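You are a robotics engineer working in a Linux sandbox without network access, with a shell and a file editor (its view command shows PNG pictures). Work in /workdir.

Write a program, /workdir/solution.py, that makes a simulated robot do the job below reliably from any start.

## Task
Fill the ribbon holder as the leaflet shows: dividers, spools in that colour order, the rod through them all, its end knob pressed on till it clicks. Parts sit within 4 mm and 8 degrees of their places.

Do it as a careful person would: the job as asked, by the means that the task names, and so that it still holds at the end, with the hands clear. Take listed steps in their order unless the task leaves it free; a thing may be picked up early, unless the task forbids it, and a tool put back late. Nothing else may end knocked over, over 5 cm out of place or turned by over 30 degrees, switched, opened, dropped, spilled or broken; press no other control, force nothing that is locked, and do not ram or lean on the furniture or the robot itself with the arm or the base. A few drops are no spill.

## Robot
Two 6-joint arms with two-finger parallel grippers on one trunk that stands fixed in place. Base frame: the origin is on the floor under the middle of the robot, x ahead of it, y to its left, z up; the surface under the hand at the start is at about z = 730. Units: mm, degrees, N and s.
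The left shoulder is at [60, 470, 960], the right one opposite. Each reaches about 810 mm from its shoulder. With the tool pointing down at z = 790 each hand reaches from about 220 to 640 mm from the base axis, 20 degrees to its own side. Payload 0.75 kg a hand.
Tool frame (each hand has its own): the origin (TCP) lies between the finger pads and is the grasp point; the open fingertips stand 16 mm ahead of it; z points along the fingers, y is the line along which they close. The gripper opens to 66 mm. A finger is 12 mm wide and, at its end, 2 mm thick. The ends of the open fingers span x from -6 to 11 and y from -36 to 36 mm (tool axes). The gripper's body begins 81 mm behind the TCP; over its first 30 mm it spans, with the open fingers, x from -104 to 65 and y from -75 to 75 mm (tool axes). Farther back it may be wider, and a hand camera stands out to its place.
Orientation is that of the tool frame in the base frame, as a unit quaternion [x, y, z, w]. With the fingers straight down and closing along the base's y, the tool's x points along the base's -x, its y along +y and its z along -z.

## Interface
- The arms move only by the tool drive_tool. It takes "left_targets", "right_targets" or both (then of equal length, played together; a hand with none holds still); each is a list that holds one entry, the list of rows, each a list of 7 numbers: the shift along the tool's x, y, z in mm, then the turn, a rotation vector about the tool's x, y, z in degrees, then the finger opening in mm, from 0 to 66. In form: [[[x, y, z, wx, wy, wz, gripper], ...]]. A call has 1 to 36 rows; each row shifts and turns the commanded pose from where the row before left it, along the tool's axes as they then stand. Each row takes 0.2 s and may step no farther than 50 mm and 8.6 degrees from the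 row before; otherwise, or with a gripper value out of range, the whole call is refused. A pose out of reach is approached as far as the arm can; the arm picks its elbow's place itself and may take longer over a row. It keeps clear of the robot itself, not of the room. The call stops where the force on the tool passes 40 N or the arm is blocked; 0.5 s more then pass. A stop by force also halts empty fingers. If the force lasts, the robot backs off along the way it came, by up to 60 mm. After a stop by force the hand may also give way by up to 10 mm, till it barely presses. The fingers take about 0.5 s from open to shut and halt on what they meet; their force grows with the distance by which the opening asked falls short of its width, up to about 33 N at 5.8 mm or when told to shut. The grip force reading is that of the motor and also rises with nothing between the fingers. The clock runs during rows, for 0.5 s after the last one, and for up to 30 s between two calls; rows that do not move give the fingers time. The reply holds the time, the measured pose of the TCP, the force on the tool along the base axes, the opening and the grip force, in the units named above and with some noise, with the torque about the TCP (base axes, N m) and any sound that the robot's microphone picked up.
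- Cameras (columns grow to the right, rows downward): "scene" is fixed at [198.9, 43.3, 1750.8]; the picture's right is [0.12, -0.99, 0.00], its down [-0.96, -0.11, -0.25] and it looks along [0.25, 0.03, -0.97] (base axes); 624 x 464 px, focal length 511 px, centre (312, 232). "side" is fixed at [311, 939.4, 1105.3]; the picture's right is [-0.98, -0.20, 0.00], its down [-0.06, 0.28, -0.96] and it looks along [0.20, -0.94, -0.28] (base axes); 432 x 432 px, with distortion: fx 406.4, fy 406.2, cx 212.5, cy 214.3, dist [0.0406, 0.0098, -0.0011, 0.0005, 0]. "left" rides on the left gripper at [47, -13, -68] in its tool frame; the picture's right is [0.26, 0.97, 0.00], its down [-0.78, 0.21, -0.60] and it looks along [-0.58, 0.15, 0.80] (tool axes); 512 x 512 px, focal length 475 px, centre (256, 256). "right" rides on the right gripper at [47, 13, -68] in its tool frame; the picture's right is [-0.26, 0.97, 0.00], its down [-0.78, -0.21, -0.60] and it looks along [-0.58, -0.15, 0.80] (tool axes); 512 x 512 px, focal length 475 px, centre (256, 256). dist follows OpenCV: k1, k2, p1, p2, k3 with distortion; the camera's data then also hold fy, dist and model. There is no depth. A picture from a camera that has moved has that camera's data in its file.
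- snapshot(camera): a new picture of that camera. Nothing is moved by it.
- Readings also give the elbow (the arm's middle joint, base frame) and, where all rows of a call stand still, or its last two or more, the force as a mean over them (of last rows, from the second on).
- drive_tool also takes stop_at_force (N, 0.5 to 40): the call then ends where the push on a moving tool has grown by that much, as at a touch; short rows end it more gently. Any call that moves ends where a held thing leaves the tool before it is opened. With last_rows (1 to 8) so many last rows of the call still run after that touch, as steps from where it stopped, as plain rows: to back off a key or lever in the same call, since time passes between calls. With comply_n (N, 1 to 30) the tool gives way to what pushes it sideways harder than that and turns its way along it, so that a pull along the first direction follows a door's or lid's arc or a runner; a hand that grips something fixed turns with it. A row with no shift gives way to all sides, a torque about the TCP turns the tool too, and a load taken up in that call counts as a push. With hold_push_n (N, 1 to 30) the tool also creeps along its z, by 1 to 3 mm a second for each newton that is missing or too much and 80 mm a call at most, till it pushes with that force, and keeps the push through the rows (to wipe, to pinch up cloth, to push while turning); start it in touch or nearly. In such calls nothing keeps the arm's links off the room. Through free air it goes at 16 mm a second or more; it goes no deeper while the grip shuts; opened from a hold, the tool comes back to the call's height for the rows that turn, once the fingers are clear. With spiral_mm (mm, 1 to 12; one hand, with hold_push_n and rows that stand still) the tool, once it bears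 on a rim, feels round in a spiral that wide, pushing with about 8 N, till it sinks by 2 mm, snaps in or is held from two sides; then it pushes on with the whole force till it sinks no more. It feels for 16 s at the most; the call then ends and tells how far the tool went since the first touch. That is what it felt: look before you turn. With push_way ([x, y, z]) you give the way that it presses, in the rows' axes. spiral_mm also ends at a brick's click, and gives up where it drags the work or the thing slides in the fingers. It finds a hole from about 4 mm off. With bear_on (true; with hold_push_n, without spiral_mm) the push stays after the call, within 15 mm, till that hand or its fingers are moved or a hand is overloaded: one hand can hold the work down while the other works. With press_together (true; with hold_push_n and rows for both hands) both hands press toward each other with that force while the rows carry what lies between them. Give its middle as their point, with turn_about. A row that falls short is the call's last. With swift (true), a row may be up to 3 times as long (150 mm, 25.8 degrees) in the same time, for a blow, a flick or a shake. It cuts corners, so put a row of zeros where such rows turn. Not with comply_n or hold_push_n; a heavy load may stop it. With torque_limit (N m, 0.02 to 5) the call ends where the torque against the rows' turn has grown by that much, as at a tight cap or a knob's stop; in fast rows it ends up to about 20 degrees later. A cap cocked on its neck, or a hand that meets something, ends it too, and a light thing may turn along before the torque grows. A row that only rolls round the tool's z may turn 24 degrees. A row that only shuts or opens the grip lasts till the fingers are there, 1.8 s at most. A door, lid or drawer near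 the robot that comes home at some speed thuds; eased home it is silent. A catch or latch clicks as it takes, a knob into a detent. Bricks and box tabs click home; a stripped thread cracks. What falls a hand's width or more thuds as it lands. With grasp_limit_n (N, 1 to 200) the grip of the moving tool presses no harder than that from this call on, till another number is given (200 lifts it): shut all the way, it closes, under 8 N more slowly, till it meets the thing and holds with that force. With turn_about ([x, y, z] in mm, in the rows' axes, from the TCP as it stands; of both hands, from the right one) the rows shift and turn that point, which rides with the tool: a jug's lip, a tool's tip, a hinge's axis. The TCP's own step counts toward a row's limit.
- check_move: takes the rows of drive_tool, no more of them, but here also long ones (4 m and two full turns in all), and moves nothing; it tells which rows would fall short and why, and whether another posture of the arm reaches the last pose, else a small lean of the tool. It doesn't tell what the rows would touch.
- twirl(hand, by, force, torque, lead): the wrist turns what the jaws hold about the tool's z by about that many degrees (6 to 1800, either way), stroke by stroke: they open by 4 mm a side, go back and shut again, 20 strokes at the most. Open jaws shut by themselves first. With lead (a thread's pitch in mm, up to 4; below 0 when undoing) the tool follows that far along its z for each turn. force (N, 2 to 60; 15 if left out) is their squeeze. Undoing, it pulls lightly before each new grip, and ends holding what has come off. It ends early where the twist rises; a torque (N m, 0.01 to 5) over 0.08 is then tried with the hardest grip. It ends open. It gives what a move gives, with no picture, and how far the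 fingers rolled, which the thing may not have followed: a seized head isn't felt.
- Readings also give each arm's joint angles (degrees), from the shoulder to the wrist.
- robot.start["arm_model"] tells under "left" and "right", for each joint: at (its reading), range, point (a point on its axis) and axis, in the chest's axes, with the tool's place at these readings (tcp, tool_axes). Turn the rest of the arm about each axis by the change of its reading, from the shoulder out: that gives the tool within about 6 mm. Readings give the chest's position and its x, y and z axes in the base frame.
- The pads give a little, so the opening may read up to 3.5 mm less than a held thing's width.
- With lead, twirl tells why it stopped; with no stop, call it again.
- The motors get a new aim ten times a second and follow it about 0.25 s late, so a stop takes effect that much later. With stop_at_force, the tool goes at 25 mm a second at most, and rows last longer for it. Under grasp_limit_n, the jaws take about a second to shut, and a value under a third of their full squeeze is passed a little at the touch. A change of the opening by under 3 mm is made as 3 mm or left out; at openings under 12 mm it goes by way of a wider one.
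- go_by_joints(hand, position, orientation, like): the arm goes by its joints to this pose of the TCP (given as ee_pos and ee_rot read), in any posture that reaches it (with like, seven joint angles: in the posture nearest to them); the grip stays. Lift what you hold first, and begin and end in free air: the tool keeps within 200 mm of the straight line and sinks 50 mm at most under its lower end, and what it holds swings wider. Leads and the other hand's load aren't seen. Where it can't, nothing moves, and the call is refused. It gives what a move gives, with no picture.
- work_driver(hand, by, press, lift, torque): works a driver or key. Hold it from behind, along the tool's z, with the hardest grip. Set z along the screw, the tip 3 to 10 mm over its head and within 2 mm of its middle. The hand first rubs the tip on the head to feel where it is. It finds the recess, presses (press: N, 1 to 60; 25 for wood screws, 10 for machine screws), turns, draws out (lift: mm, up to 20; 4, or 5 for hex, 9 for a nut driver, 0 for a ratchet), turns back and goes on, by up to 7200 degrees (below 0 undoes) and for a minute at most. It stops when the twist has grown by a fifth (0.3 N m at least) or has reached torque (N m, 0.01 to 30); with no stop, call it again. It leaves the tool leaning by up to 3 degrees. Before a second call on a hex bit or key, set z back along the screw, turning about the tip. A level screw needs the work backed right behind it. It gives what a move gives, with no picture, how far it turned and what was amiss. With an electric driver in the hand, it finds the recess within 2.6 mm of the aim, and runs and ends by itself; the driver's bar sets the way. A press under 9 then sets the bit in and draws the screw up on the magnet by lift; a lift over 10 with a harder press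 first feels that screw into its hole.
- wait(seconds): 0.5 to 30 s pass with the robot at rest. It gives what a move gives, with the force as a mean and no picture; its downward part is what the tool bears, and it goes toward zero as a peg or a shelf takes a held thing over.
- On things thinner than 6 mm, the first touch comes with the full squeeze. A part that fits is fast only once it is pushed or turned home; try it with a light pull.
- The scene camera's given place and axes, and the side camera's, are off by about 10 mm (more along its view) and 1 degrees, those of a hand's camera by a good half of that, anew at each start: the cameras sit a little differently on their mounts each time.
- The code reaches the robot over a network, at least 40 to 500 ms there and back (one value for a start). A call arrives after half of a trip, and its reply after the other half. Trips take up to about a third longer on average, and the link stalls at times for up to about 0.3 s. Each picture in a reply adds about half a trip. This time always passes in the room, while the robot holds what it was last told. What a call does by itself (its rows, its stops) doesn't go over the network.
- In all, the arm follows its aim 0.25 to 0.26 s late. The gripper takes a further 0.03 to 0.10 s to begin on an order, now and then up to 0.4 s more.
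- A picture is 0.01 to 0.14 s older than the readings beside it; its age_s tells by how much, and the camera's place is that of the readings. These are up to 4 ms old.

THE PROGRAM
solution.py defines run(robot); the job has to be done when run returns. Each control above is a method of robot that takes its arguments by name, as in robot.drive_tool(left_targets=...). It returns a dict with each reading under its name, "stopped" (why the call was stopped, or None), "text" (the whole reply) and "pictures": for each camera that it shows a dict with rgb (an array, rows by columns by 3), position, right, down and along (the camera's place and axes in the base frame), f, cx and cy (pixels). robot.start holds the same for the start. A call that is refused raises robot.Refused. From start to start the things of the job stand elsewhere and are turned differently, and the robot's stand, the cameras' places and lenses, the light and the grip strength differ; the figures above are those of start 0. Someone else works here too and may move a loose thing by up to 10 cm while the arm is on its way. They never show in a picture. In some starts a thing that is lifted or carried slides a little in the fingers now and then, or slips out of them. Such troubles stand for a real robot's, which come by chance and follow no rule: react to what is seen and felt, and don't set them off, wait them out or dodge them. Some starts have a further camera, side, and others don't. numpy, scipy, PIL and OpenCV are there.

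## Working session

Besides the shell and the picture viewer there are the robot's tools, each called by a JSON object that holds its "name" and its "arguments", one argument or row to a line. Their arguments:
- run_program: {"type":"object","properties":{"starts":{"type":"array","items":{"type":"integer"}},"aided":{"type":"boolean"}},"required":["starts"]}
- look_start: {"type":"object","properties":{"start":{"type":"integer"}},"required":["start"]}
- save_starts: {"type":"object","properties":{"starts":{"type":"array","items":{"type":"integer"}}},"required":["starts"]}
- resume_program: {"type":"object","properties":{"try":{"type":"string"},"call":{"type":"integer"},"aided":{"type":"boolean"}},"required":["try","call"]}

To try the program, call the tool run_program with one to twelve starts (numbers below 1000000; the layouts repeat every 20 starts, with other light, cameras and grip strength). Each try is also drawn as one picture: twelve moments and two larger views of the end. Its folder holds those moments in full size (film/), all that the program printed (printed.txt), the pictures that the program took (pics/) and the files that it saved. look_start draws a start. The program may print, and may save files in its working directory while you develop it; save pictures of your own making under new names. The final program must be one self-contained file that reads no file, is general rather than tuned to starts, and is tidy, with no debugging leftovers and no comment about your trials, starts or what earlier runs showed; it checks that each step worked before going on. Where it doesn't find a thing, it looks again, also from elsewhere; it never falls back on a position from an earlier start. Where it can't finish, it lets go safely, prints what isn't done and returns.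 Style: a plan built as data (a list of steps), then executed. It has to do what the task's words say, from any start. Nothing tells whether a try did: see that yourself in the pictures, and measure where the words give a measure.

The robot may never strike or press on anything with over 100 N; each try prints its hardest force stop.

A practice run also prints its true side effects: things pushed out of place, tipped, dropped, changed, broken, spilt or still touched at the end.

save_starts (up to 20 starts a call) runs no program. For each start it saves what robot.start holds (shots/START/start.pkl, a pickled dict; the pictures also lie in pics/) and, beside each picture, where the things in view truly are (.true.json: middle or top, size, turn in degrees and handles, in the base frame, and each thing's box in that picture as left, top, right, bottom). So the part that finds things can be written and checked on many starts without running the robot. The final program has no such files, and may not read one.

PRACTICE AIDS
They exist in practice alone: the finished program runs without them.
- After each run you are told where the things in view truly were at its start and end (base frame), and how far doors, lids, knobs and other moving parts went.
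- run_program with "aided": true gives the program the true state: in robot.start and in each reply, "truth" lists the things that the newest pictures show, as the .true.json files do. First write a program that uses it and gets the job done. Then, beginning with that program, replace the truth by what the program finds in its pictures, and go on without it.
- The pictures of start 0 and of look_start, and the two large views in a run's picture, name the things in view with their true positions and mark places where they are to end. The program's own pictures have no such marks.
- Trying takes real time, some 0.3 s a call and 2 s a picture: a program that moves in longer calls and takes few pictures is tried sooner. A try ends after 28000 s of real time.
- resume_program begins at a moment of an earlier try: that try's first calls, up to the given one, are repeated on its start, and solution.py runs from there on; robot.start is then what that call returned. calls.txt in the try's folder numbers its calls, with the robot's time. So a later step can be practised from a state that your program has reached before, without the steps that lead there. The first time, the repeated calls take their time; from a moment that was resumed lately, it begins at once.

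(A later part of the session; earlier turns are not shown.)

```bash
cd /workdir && wc -l src/* && cat src/1_shapes.py src/2_vision.py
```

```text
  282 src/1_shapes.py
  256 src/2_vision.py
  285 src/3_arm.py
  343 src/4_bench.py
  299 src/5_handling.py
  421 src/6_job.py
 1886 total
"""Fill the ribbon holder: dividers, spools, rod and end knob.

Everything is placed in the bench frame, whose origin is the middle of the mat on
the work board (x away from the robot, y to the left, z up). Units: mm, degrees, N.
Poses are 4x4 matrices. Parts are found by fitting their edges to pictures.
"""
import functools
import itertools
from collections import deque, namedtuple

import cv2
import numpy as np
from numpy.linalg import inv, norm
from scipy.spatial.transform import Rotation


class Trouble(Exception):
    """A step did not work out."""


# ------------------------------------------------------------------ poses

def frame(rotation, position):
    pose = np.eye(4)
    pose[:3, :3] = Rotation.from_matrix(rotation).as_matrix()
    pose[:3, 3] = position
    return pose


def shift(x=0.0, y=0.0, z=0.0):
    pose = np.eye(4)
    pose[:3, 3] = x, y, z
    return pose


def turn(x=0.0, y=0.0, z=0.0):
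    pose = np.eye(4)
    pose[:3, :3] = cv2.Rodrigues(np.radians([x, y, z], dtype=float))[0]
    return pose


def carry(pose, points):
    return np.asarray(points, float) @ pose[:3, :3].T + pose[:3, 3]


def twist(to, start):
    """Shift and rotation vector, in outer axes, that lead from one pose to another."""
    spin = Rotation.from_matrix(to[:3, :3] @ start[:3, :3].T).as_rotvec(degrees=True)
    return np.r_[to[:3, 3] - start[:3, 3], spin]


def nudge(pose, step, pivot=None):
    """The pose after a twist about a pivot (by default its own origin)."""
    pivot = pose[:3, 3] if pivot is None else pivot
    return shift(*(pivot + step[:3])) @ turn(*step[3:]) @ shift(*-pivot) @ pose


def unit(vectors):
    return vectors / (norm(vectors, axis=-1, keepdims=True) + 1e-12)


# ------------------------------------------------------------------ shapes

class Shape:
    """Edges to look for in pictures, and convex solids that hide them."""

    SPACING = 1.0

    def __init__(self):
        self.strokes, self.solids, self.drums, self.corners, self.skin = [], [], [], [], []

    def line(self, a, b, drawn=True):
        a, b = np.array(a, float), np.array(b, float)
        count = max(1, round(norm(b - a) / self.SPACING) - 1)
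        share = (np.arange(count)[:, None] + 1) / (count + 1)
        self.strokes.append((a + share * (b - a), np.tile(unit(b - a), (count, 1)), np.zeros((count, 3)), drawn))

    def loop(self, corners):
        for a, b in zip(corners, np.roll(corners, 1, axis=0)):
            self.line(a, b)

    def ring(self, centre, radius, axis=1, flush=True):
        """A circle. One that lies flush in a face is of no use when that face is seen at a graze."""
        angle = np.arange(0, 2 * np.pi, self.SPACING / radius)[:, None]
        u, v = np.eye(3)[(axis + 1) % 3], np.eye(3)[(axis + 2) % 3]
        self.strokes.append((centre + radius * (np.cos(angle) * u + np.sin(angle) * v),
                             np.cos(angle) * v - np.sin(angle) * u, np.tile(flush * np.eye(3)[axis], (len(angle), 1)), True))

    def prism(self, outline, axis, low, high, edged=True):
        near, far = (np.insert(np.array(outline, float), axis, end, 1) for end in (low, high))
        way = np.eye(3)[axis]
        normals = np.vstack([unit(np.cross(np.roll(near, -1, 0) - near, way)), way, way])
        anchors = np.vstack([near, near[:1], far[:1]])
        normals *= np.sign(((anchors - (near + far).mean(0) / 2) * normals).sum(1))[:, None]
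        self.solids.append((normals, (normals * anchors).sum(1)))
        self.corners += [near, far]
        self.skin += list(np.linspace(near, far, int((high - low) / 4) + 2))
        for i in range(len(near) if edged else 0):
            for a, b in ((near[i], near[i - 1]), (far[i], far[i - 1]), (near[i], far[i])):
                self.line(a, b, drawn=False)

    def box(self, x, y, z):
        self.prism([(x[0], y[0]), (x[1], y[0]), (x[1], y[1]), (x[0], y[1])], 2, *z)

    def drum(self, radius, low, high, axis=1, rims=()):
        angle = np.arange(20) * np.pi / 10
        self.prism(radius * np.c_[np.cos(angle), np.sin(angle)], axis, low, high, edged=False)
        way = np.eye(3)[axis]
        self.drums.append((way, radius, np.arange(low + 1, high - 0.5, self.SPACING)))
        for place, rim in rims:
            self.ring(way * place, rim, axis, flush=rim < 0.9 * radius)

    def finish(self):
        """Drop the edges that lie inside the shape or between flush faces."""
        points, ways, faces = (np.vstack([stroke[k] for stroke in self.strokes]) for k in range(3))
        drawn = np.concatenate([np.full(len(stroke[0]), stroke[3]) for stroke in self.strokes])
        u = unit(np.cross(ways, [0.31, 0.57, 0.76]))[:, None]
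        angle = np.arange(36)[:, None] * np.pi / 18
        probes = points[:, None] + 0.1 * (np.cos(angle) * u + np.sin(angle) * np.cross(ways[:, None], u))
        inside = np.zeros(probes.shape[:2], bool)
        for normals, offsets in self.solids:
            inside |= (probes @ normals.T <= offsets + 1e-6).all(-1)
        filled = inside.sum(1)
        keep = drawn | ((abs(filled - 18) > 1) & (filled < 35))
        self.points, self.ways, self.faces = points[keep], ways[keep], faces[keep]
        self.corners = np.vstack(self.corners or [self.points])
        self.skin = np.vstack([*self.skin, self.points[::3]])
        self.middle = (self.corners.min(0) + self.corners.max(0)) / 2
        self.radius = norm(self.corners - self.middle, axis=1).max()
        return self

    def edges(self, eye):
        """Points on the edges and their directions, with the outlines of round faces."""
        plain = abs((unit(eye - self.points) * self.faces).sum(1)) >= 0.22 * self.faces.sum(1)
        points, ways = [self.points[plain]], [self.ways[plain]]
        for way, radius, places in self.drums:
            out = eye - way * (eye @ way)
            ratio = min(radius / norm(out), 0.99)
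            for side in (-1, 1):
                offset = ratio * unit(out) + side * np.sqrt(1 - ratio ** 2) * np.cross(way, unit(out))
                points.append(places[:, None] * way + radius * offset)
                ways.append(np.tile(way, (len(places), 1)))
        return np.vstack(points), np.vstack(ways)

    def depths(self, points):
        """How deep points lie inside the shape; below 0 for those outside."""
        return np.max([(offsets - points @ normals.T).min(1) for normals, offsets in self.solids], axis=0)

    def meets(self, points, margins):
        """Whether any of these points comes within its margin of the shape."""
        near = norm(points - self.middle, axis=1) < self.radius + margins
        return near.any() and (self.depths(points[near]) > -margins[near]).any()

    def hides(self, eye, points):
        rays = points - eye
        hidden = np.zeros(len(points), bool)
        near = np.flatnonzero(norm(np.cross(unit(rays), self.middle - eye), axis=1) < self.radius)
        for normals, offsets in self.solids if len(near) else ():
            slope = rays[near] @ normals.T + 1e-12
            reach = (offsets - 0.08 - normals @ eye) / slope
            hidden[near] |= np.where(slope < 0, reach, 0).max(1) < np.where(slope > 0, reach, 1).min(1)
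        return hidden


BOARD_X, BOARD_Y = (-215.2, 133.5), (-360, 360)
MAT_X, MAT_Y, MAT_TOP = 65.4, 105, 0.8
HOLDER_END, HOLDER_WALL, HOLDER_FLOOR, HOLDER_SIDE, HOLDER_TOP = 76, 7.9, 8, 25.8, 53
HOLE_HEIGHT = 35.1
GROOVES = (42, 14, -14, -42)
BAYS = (56, 28, 0, -28, -56)
RACK_X, RACK_SLOTS = 40, (-190, -230, -270, -310)
RAILS_X, RAILS_Y = -110, (-330, -70)
STAND_X, STAND_Y, STAND_HEIGHT = -130, 200, 18.5
DIVIDER_HEIGHT = 41
SPOOL_RADIUS, SPOOL_HALF = 27, 9
ROD_SHAFT, ROD_TIP = 142, 164
KNOB_RADIUS, KNOB_HEIGHT = 10.8, 18  # the rod's head is as large
KNOB_LIP = 4.2  # how far from home the knob's catch begins
FINGER_END = 16


def board_shape():
    """The work board with its mat, divider rack, spool rails and rod stand."""
    shape = Shape()
    (x0, x1), (y0, y1) = BOARD_X, BOARD_Y
    shape.loop([(x0, y0, 0), (x1, y0, 0), (x1, y1, 0), (x0, y1, 0)])
    shape.loop([(x * MAT_X, y * MAT_Y, MAT_TOP) for x, y in ((-1, -1), (1, -1), (1, 1), (-1, 1))])
    ends = [RACK_SLOTS[0] + 15] + [y + gap for y in RACK_SLOTS for gap in (2.8, -2.8)] + [RACK_SLOTS[-1] - 15]
    for side in (-1, 1):
        for high, low in zip(ends[::2], ends[1::2]):
            shape.box((RACK_X + side * 14, RACK_X + side * 26), (low, high), (0, 13.8))
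        shape.box((RAILS_X + side * 19.2, RAILS_X + side * 28.8), RAILS_Y, (0, 6.3))
        for y in (STAND_Y - 50, STAND_Y + 50):
            shape.box((STAND_X + side * 5.2, STAND_X + side * 15), (y - 4, y + 4), (0, 20))
        shape.box((STAND_X - 5.2, STAND_X + 5.2), (STAND_Y + side * 46, STAND_Y + side * 54), (0, 13.7))
    return shape.finish()


def holder_shape():
    """Origin under its middle; the rod runs along y and enters at the +y end."""
    shape = Shape()
    inner = HOLDER_END - HOLDER_WALL
    ends = [inner] + [y + gap for y in GROOVES for gap in (2.6, -2.6)] + [-inner]
    for side, hole in ((1, 5.4), (-1, 3.6)):
        faces = sorted([side * inner, side * HOLDER_END])
        shape.prism([(-36, 0), (36, 0), (36, 47.9), (0, HOLDER_TOP), (-36, 47.9)], 1, *faces)
        for y in faces:
            shape.ring((0, y, HOLE_HEIGHT), hole)
        shape.box((side * 31.9, side * 36), (-inner, inner), (0, HOLDER_SIDE))
        for high, low in zip(ends[::2], ends[1::2]):
            shape.box((side * 28, side * 31.9), (low, high), (HOLDER_FLOOR, HOLDER_SIDE))
    shape.box((-31.9, 31.9), (-inner, inner), (0, HOLDER_FLOOR))
    return shape.finish()


def divider_shape():
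    """Origin in the middle of its lower edge; its faces look along y."""
    shape = Shape()
    top = DIVIDER_HEIGHT - 0.3
    shape.prism([(-30.9, 0), (30.9, 0), (30.9, 29.7), (20, top), (-20, top), (-30.9, 29.7)], 1, -1.95, 1.95)
    for y in (-1.95, 1.95):
        shape.ring((0, y, 26.8), 6.2)
    return shape.finish()


def spool_shape():
    """Origin in its middle; its axis is y."""
    shape = Shape()
    shape.drum(26, -7.9, 7.9)
    for side in (-1, 1):
        face = side * SPOOL_HALF
        rims = [(face, rim) for rim in (SPOOL_RADIUS, 23, 15.1, 7.9)] + [(side * 7.9, SPOOL_RADIUS)]
        shape.drum(SPOOL_RADIUS, *sorted([side * 7.9, face]), rims=rims)
    return shape.finish()


def rod_shape():
    """Origin under its head; the tip points along -y."""
    shape = Shape()
    shape.drum(11, 1.5, 16, rims=[(0.4, 10.6), (16.5, 10.7)])
    shape.drum(4.5, -ROD_SHAFT + 1, 1.5)
    shape.drum(2.9, -ROD_TIP + 2, -ROD_SHAFT - 1, rims=[(-ROD_TIP + 1, 2.2)])
    return shape.finish()


def knob_shape():
    """Origin at the mouth of its hole; the dome looks along z."""
    shape = Shape()
    shape.drum(KNOB_RADIUS, 0, 16.7, axis=2, rims=[(-0.1, 3.4), (0.2, 10.7), (16.7, 10.72)])
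    return shape.finish()


def finger_corner(opening, side, back, near, outer):
    """A corner of a finger's cross-section, so far back from its end (tool frame)."""
    x = 5.05 + 0.19 * back if near else -5.05 - 0.358 * back
    y = opening / 2 + 0.1 * back + outer * (1.85 + 0.347 * back)
    return np.array([x, side * y, FINGER_END - back])


def fingers_shape(opening):
    """The edges of both fingers that stand out against the background."""
    shape = Shape()
    for side in (-1, 1):
        shape.line(finger_corner(opening, side, 0, False, 0), finger_corner(opening, side, 0, True, 0))
        for near in (False, True):
            shape.line(*(finger_corner(opening, side, back, near, near) for back in (0, 50)))
    return shape.finish()


@functools.cache
def hand_points(opening):
    """Points that outline the fingers, their slide and what stands out on both sides of it (tool frame)."""
    fingers = itertools.product((-1, 1), range(0, 67, 6), (0, 1), (0, 1))
    slide = itertools.product(range(-33, 34, 11), range(-75, 76, 15), (-78, -110))
    camera = itertools.product((40, 52, 65), range(-28, 29, 14), (-64, -84))
    housing = itertools.product(range(-104, -40, 12), range(-24, 25, 12), (-88, -125))
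    return np.array([*(finger_corner(opening, *corner) for corner in fingers), *slide, *camera, *housing], float)


BOARD, HOLDER, DIVIDER = board_shape(), holder_shape(), divider_shape()
SPOOL, ROD, KNOB = spool_shape(), rod_shape(), knob_shape()


# ------------------------------------------------------------------ pictures

class Picture:
    """A camera's picture, ready for edge searches."""

    BINS = 8

    def __init__(self, shot):
        self.rgb = np.ascontiguousarray(shot["rgb"])
        self.given = frame(np.array([shot["right"], shot["down"], shot["along"]], float).T, shot["position"])
        self.focal = np.array([shot["f"], shot.get("fy", shot["f"])], float)
        self.centre = np.array([shot["cx"], shot["cy"]], float) - 0.5
        if shot.get("dist") is not None:
            lens = np.array([[self.focal[0], 0, self.centre[0]], [0, self.focal[1], self.centre[1]], [0, 0, 1]])
            self.rgb = cv2.undistort(self.rgb, lens, np.array(shot["dist"], float))
        self.size = np.array(self.rgb.shape[1::-1])
        gain = 185 / max(np.percentile(self.rgb.max(2), 85), 60)
        self.light = cv2.GaussianBlur((self.rgb * np.float32(gain)) ** 2, (0, 0), 0.8)
        self.covered = np.zeros(self.rgb.shape[:2], np.uint8)
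        self.camera = self.given
        self.distances = None

    def project(self, points):
        local = carry(inv(self.camera), points)
        return local[..., :2] / np.maximum(local[..., 2:], 4) * self.focal + self.centre

    def on_level(self, pixels, height):
        """Where the rays through these pixels meet a level plane."""
        flat = (np.asarray(pixels, float) - self.centre) / self.focal
        rays = np.concatenate([flat, np.ones_like(flat[..., :1])], -1) @ self.camera[:3, :3].T
        return self.camera[:3, 3] + rays * (height - self.camera[2, 3]) / np.minimum(rays[..., 2:], -1e-6)

    def cover(self, points):
        """Keep the outline of these points out of later searches."""
        hull = cv2.convexHull(self.project(points).round().astype(np.int32))
        cv2.polylines(cv2.fillConvexPoly(self.covered, hull, 1), [hull], True, 1, 9)

    def cover_fingers(self, mount, opening):
        self.camera = mount
        for side in (-1, 1):
            self.cover([finger_corner(opening, side, *k) for k in itertools.product((0, 62), (0, 1), (0, 1))])

    def shows(self, pixels):
        spot = np.clip(pixels, 0, self.size - 1).round().astype(int)
        inside = ((pixels > 3) & (pixels < self.size - 4)).all(-1)
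        return inside & (self.covered[spot[..., 1], spot[..., 0]] == 0)

    def edge_distances(self):
        """For each direction, every pixel's distance from the nearest edge that runs that way."""
        if self.distances is None:
            smooth = cv2.GaussianBlur(np.sqrt(self.light), (0, 0), 0.8)
            dx, dy = cv2.Sobel(smooth, -1, 1, 0), cv2.Sobel(smooth, -1, 0, 1)
            best = (dx ** 2 + dy ** 2).argmax(2)[..., None]
            dx, dy = (np.take_along_axis(d, best, 2)[..., 0] for d in (dx, dy))
            edge = cv2.Canny(dx.astype(np.int16), dy.astype(np.int16), 20, 36, L2gradient=True) > 0
            edge &= self.covered == 0
            way = np.arctan2(dy, dx) / np.pi * self.BINS
            self.distances = np.array([
                cv2.distanceTransform(
                    np.uint8(~(edge & (abs((way - k + self.BINS / 2) % self.BINS - self.BINS / 2) < 0.95))),
                    cv2.DIST_L2, 3)
                for k in range(self.BINS)]).clip(0, self.size.max())
        return self.distances

    def find_edges(self, pixels, normals, reach):
        """Offsets along the normals to the likeliest edges, and how clear these are."""
        steps = np.arange(-reach - 1.5, reach + 1.6, 0.5)
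        profile = 0
        for along in (-2, -1, 0, 1, 2):
            spots = pixels[:, None] + steps[:, None] * normals[:, None] + along * normals[:, None, ::-1] * [1, -1]
            profile = profile + cv2.remap(self.light, np.float32(spots), None, cv2.INTER_LINEAR,
                                          borderMode=cv2.BORDER_REPLICATE) / 5
        slope = norm(profile[:, 4:] - profile[:, :-4], axis=2)
        contrast = norm(np.sqrt(profile[:, 5:-1]) - np.sqrt(profile[:, 1:-5]), axis=2)
        before, peak, after, steps = slope[:, :-2], slope[:, 1:-1], slope[:, 2:], steps[3:-3]
        merit = ((peak >= before) & (peak > after)) * np.minimum(contrast, 35) * np.exp(-(steps / reach) ** 2)
        pick = np.arange(len(pixels)), merit.argmax(1)
        bend = np.minimum(before[pick] - 2 * peak[pick] + after[pick], -1e-6)
        offsets = steps[pick[1]] + 0.25 * np.clip((before[pick] - after[pick]) / bend, -1, 1)
        return offsets, np.clip((contrast[pick] - 5) / 14, 0, 1) * (merit[pick] > 0)


class Thing:
    """A shape at a pose, with the doubt about that pose.

    The doubt is given along and about the axes of the hinge, by default the bench's at the thing's origin.
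    A thing that rides on another moves with it, and counts toward how well the other is seen.
    """

    def __init__(self, name, shape, pose, doubt=(0, 0, 0, 0, 0, 0), hinge=None, rides_on=None):
        self.name, self.shape, self.pose = name, shape, pose
        self.doubt, self.hinge, self.rides_on = np.array(doubt, float), hinge, rides_on
        self.seen = 0
        self.support = 0.0

    def copy(self, pose=None, doubt=None):
        return Thing(self.name, self.shape, self.pose if pose is None else pose,
                     self.doubt if doubt is None else doubt, self.hinge, self.rides_on)

    def spread(self):
        """The twists that unit errors give, and the point that they turn about."""
        hinge = shift(*self.pose[:3, 3]) if self.hinge is None else self.hinge
        return (np.kron(np.eye(2), hinge[:3, :3]) * self.doubt)[:, self.doubt > 0], hinge[:3, 3]


class Fit:
    """Moves the camera and the things, each within its doubt, till their edges match a picture.

    The camera's doubt is a matrix that takes independent unit errors to a twist about the pivot.
    The things passed in are not changed: the fitted copies are in `things`. Screens only hide.
    """

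    NOISE = 0.8
    STRIDE = 6
    random = np.random.default_rng(0)

    def __init__(self, picture, camera, things, spread=None, pivot=None, screens=()):
        self.picture, self.screens = picture, screens
        self.things = [thing.copy() for thing in things]
        self.starts = [camera] + [thing.pose for thing in things]
        own = np.zeros((6, 0)) if spread is None else spread, camera[:3, 3] if pivot is None else pivot
        self.spreads, self.pivots = zip(own, *(thing.spread() for thing in things))
        self.moves = np.array([[False] + [mover is None or mover.name in (thing.name, thing.rides_on) for thing in things]
                               for mover in [None, *things]])
        ends = np.cumsum([0] + [spread.shape[1] for spread in self.spreads])
        self.blocks = [slice(a, b) for a, b in zip(ends, ends[1:])]
        self.errors = np.zeros(ends[-1])
        self.covariance = np.eye(ends[-1])
        self.matches = self.support = 0.0
        self.place()
        self.sample()
        if len(self.points) >= 8:
            self.solve()

    def solve(self):
        loose = [k for k in range(1, len(self.blocks)) if self.sway(k, self.moves[k, self.owners]) > 4]
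        firm = ~self.moves[loose].any(0)[self.owners]
        self.search(0, firm if firm.sum() > 120 else np.ones_like(firm))
        for k in loose:
            self.search(k, self.moves[k, self.owners])
        for reach in (6, 4, 3, 2):
            self.refine(reach)

    def place(self):
        steps = [nudge(np.eye(4), spread @ self.errors[block], pivot)
                 for spread, block, pivot in zip(self.spreads, self.blocks, self.pivots)]
        self.camera = self.picture.camera = steps[0] @ self.starts[0]
        for k, thing in enumerate(self.things, 1):
            thing.pose = self.starts[k]
            for mover in np.flatnonzero(self.moves[:, k])[:0:-1]:
                thing.pose = steps[mover] @ thing.pose

    def sample(self):
        """Choose evenly spaced edge points that the camera can see."""
        picture, eye = self.picture, self.camera[:3, 3]
        found = []
        for k, thing in enumerate(self.things, 1):
            points, ways = thing.shape.edges(carry(inv(thing.pose), eye))
            points = carry(thing.pose, points)
            pixels = picture.project(points)
            along = picture.project(points + Shape.SPACING * ways @ thing.pose[:3, :3].T) - pixels
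            keep = np.arange(len(points)) * 0.618034 % 1 < norm(along, axis=1) / self.STRIDE
            keep &= picture.shows(pixels) & ((points - eye) @ self.camera[:3, 2] > 15)
            found.append((points[keep], unit(along[keep])[:, ::-1] * [-1, 1], np.full(keep.sum(), k)))
        points, normals, owners = (np.concatenate(column) for column in zip(*found))
        clear = np.ones(len(points), bool)
        for thing in (*self.things, *self.screens):
            back = inv(thing.pose)
            clear[clear] = ~thing.shape.hides(carry(back, eye), carry(back, points[clear]))
        self.points, self.normals, self.owners = points[clear], normals[clear], owners[clear]

    def slopes(self, k, chosen):
        """How far the chosen edges move across themselves for each unit error of block k."""
        points = self.points[chosen]
        local = carry(inv(self.camera), points)
        across = self.normals[chosen] * self.picture.focal / local[:, 2:]
        pull = np.c_[across, -(across * local[:, :2]).sum(1) / local[:, 2]] @ self.camera[:3, :3].T
        rows = np.c_[pull, np.radians(np.cross(points - self.pivots[k], pull))] @ self.spreads[k]
        return rows if k else -rows

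    def sway(self, k, chosen):
        return np.sqrt((self.slopes(k, chosen) ** 2).sum(1).mean()) if chosen.sum() >= 8 else 0.0

    def search(self, k, chosen):
        """Coarse-to-fine random search over block k, scored by nearness to the picture's edges."""
        sway = self.sway(k, chosen)
        if sway < 2:
            return
        chosen = self.random.permutation(np.flatnonzero(chosen))[:220]
        _, gains, modes = np.linalg.svd(self.slopes(k, chosen) / np.sqrt(len(chosen)), full_matrices=False)
        modes, gains = modes[gains > 0.3], gains[gains > 0.3]
        distances = self.picture.edge_distances()
        normals = self.normals[chosen]
        bins = np.round(np.arctan2(normals[:, 1], normals[:, 0]) / np.pi * Picture.BINS).astype(int) % Picture.BINS
        arms = self.points[chosen] - self.pivots[k]
        now = self.errors[self.blocks[k]]

        def score(trials, blur):
            steps = trials @ modes @ self.spreads[k].T * (1 if k else -1)
            spins = Rotation.from_rotvec(steps[:, 3:], degrees=True).as_matrix()
            pixels = self.picture.project(arms @ spins.transpose(0, 2, 1) + (steps[:, :3] + self.pivots[k])[:, None])
            spot = np.clip(pixels, 0, self.picture.size - 1).round().astype(int)
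            match = 1 / (1 + (distances[bins, spot[..., 1], spot[..., 0]] / blur) ** 2)
            match = np.where(self.picture.shows(pixels), match, 0.3).mean(1)
            return match - 0.003 * ((now + trials @ modes) ** 2).sum(1)

        blur = max(2.0, sway / 4)
        trials = 1.3 * self.random.standard_normal((int(min(120 * sway, 3000)), len(gains)))
        trials[0] = 0
        while True:
            trials = trials[np.argsort(-score(trials, blur))]
            if blur < 1.6:
                break
            seeds = []
            while len(trials) and len(seeds) < (16 if blur > 3 else 6):
                seeds.append(trials[0])
                trials = trials[norm((trials - trials[0]) * gains, axis=1) > blur]
            scatter = self.random.standard_normal((60, len(seeds), len(gains))) * np.minimum(0.6 * blur / gains, 0.7)
            scatter[0] = 0
            trials = (np.array(seeds) + scatter).reshape(-1, len(gains))
            blur *= 0.65
        self.errors[self.blocks[k]] = now + trials[0] @ modes
        self.place()
        self.sample()

    def refine(self, reach):
        """One round of robust least squares on the edges found within reach."""
        if len(self.points) < 8:
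            return
        offsets, clarity = self.picture.find_edges(self.picture.project(self.points), self.normals, reach)
        rows = np.zeros((len(offsets), len(self.errors)))
        for k, block in enumerate(self.blocks):
            chosen = self.moves[k, self.owners]
            rows[chosen, block] = self.slopes(k, chosen)
        step = np.zeros(len(self.errors))
        for width in (0.6, 0.4, 0.25):
            weights = clarity / (1 + ((offsets - rows @ step) / (width * reach)) ** 2) / (self.NOISE * reach / 2) ** 2
            self.covariance = inv(rows.T @ (rows * weights[:, None]) + np.eye(len(step)))
            step = self.covariance @ (rows.T @ (weights * offsets) - self.errors)
        leeway = np.clip(0.33 * self.picture.focal[0] / norm(self.points - self.camera[:3, 3], axis=1), 1, 1.7)
        matched = np.minimum(2 * clarity, 1) * (abs(offsets - rows @ step) < leeway)
        for k, thing in enumerate(self.things, 1):
            own = matched[self.moves[k, self.owners]]
            thing.seen, thing.support = len(own), own.sum() / max(len(own), 1)
        self.matches, self.support = matched.sum(), matched.mean()
        self.errors += step
        self.place()
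        if reach > 2:
            self.sample()

    def camera_error(self):
        """The camera's unit errors as fitted, and a square root of what doubt about them is left."""
        block = self.blocks[0]
        return self.errors[block], np.linalg.cholesky(self.covariance[block, block])
```

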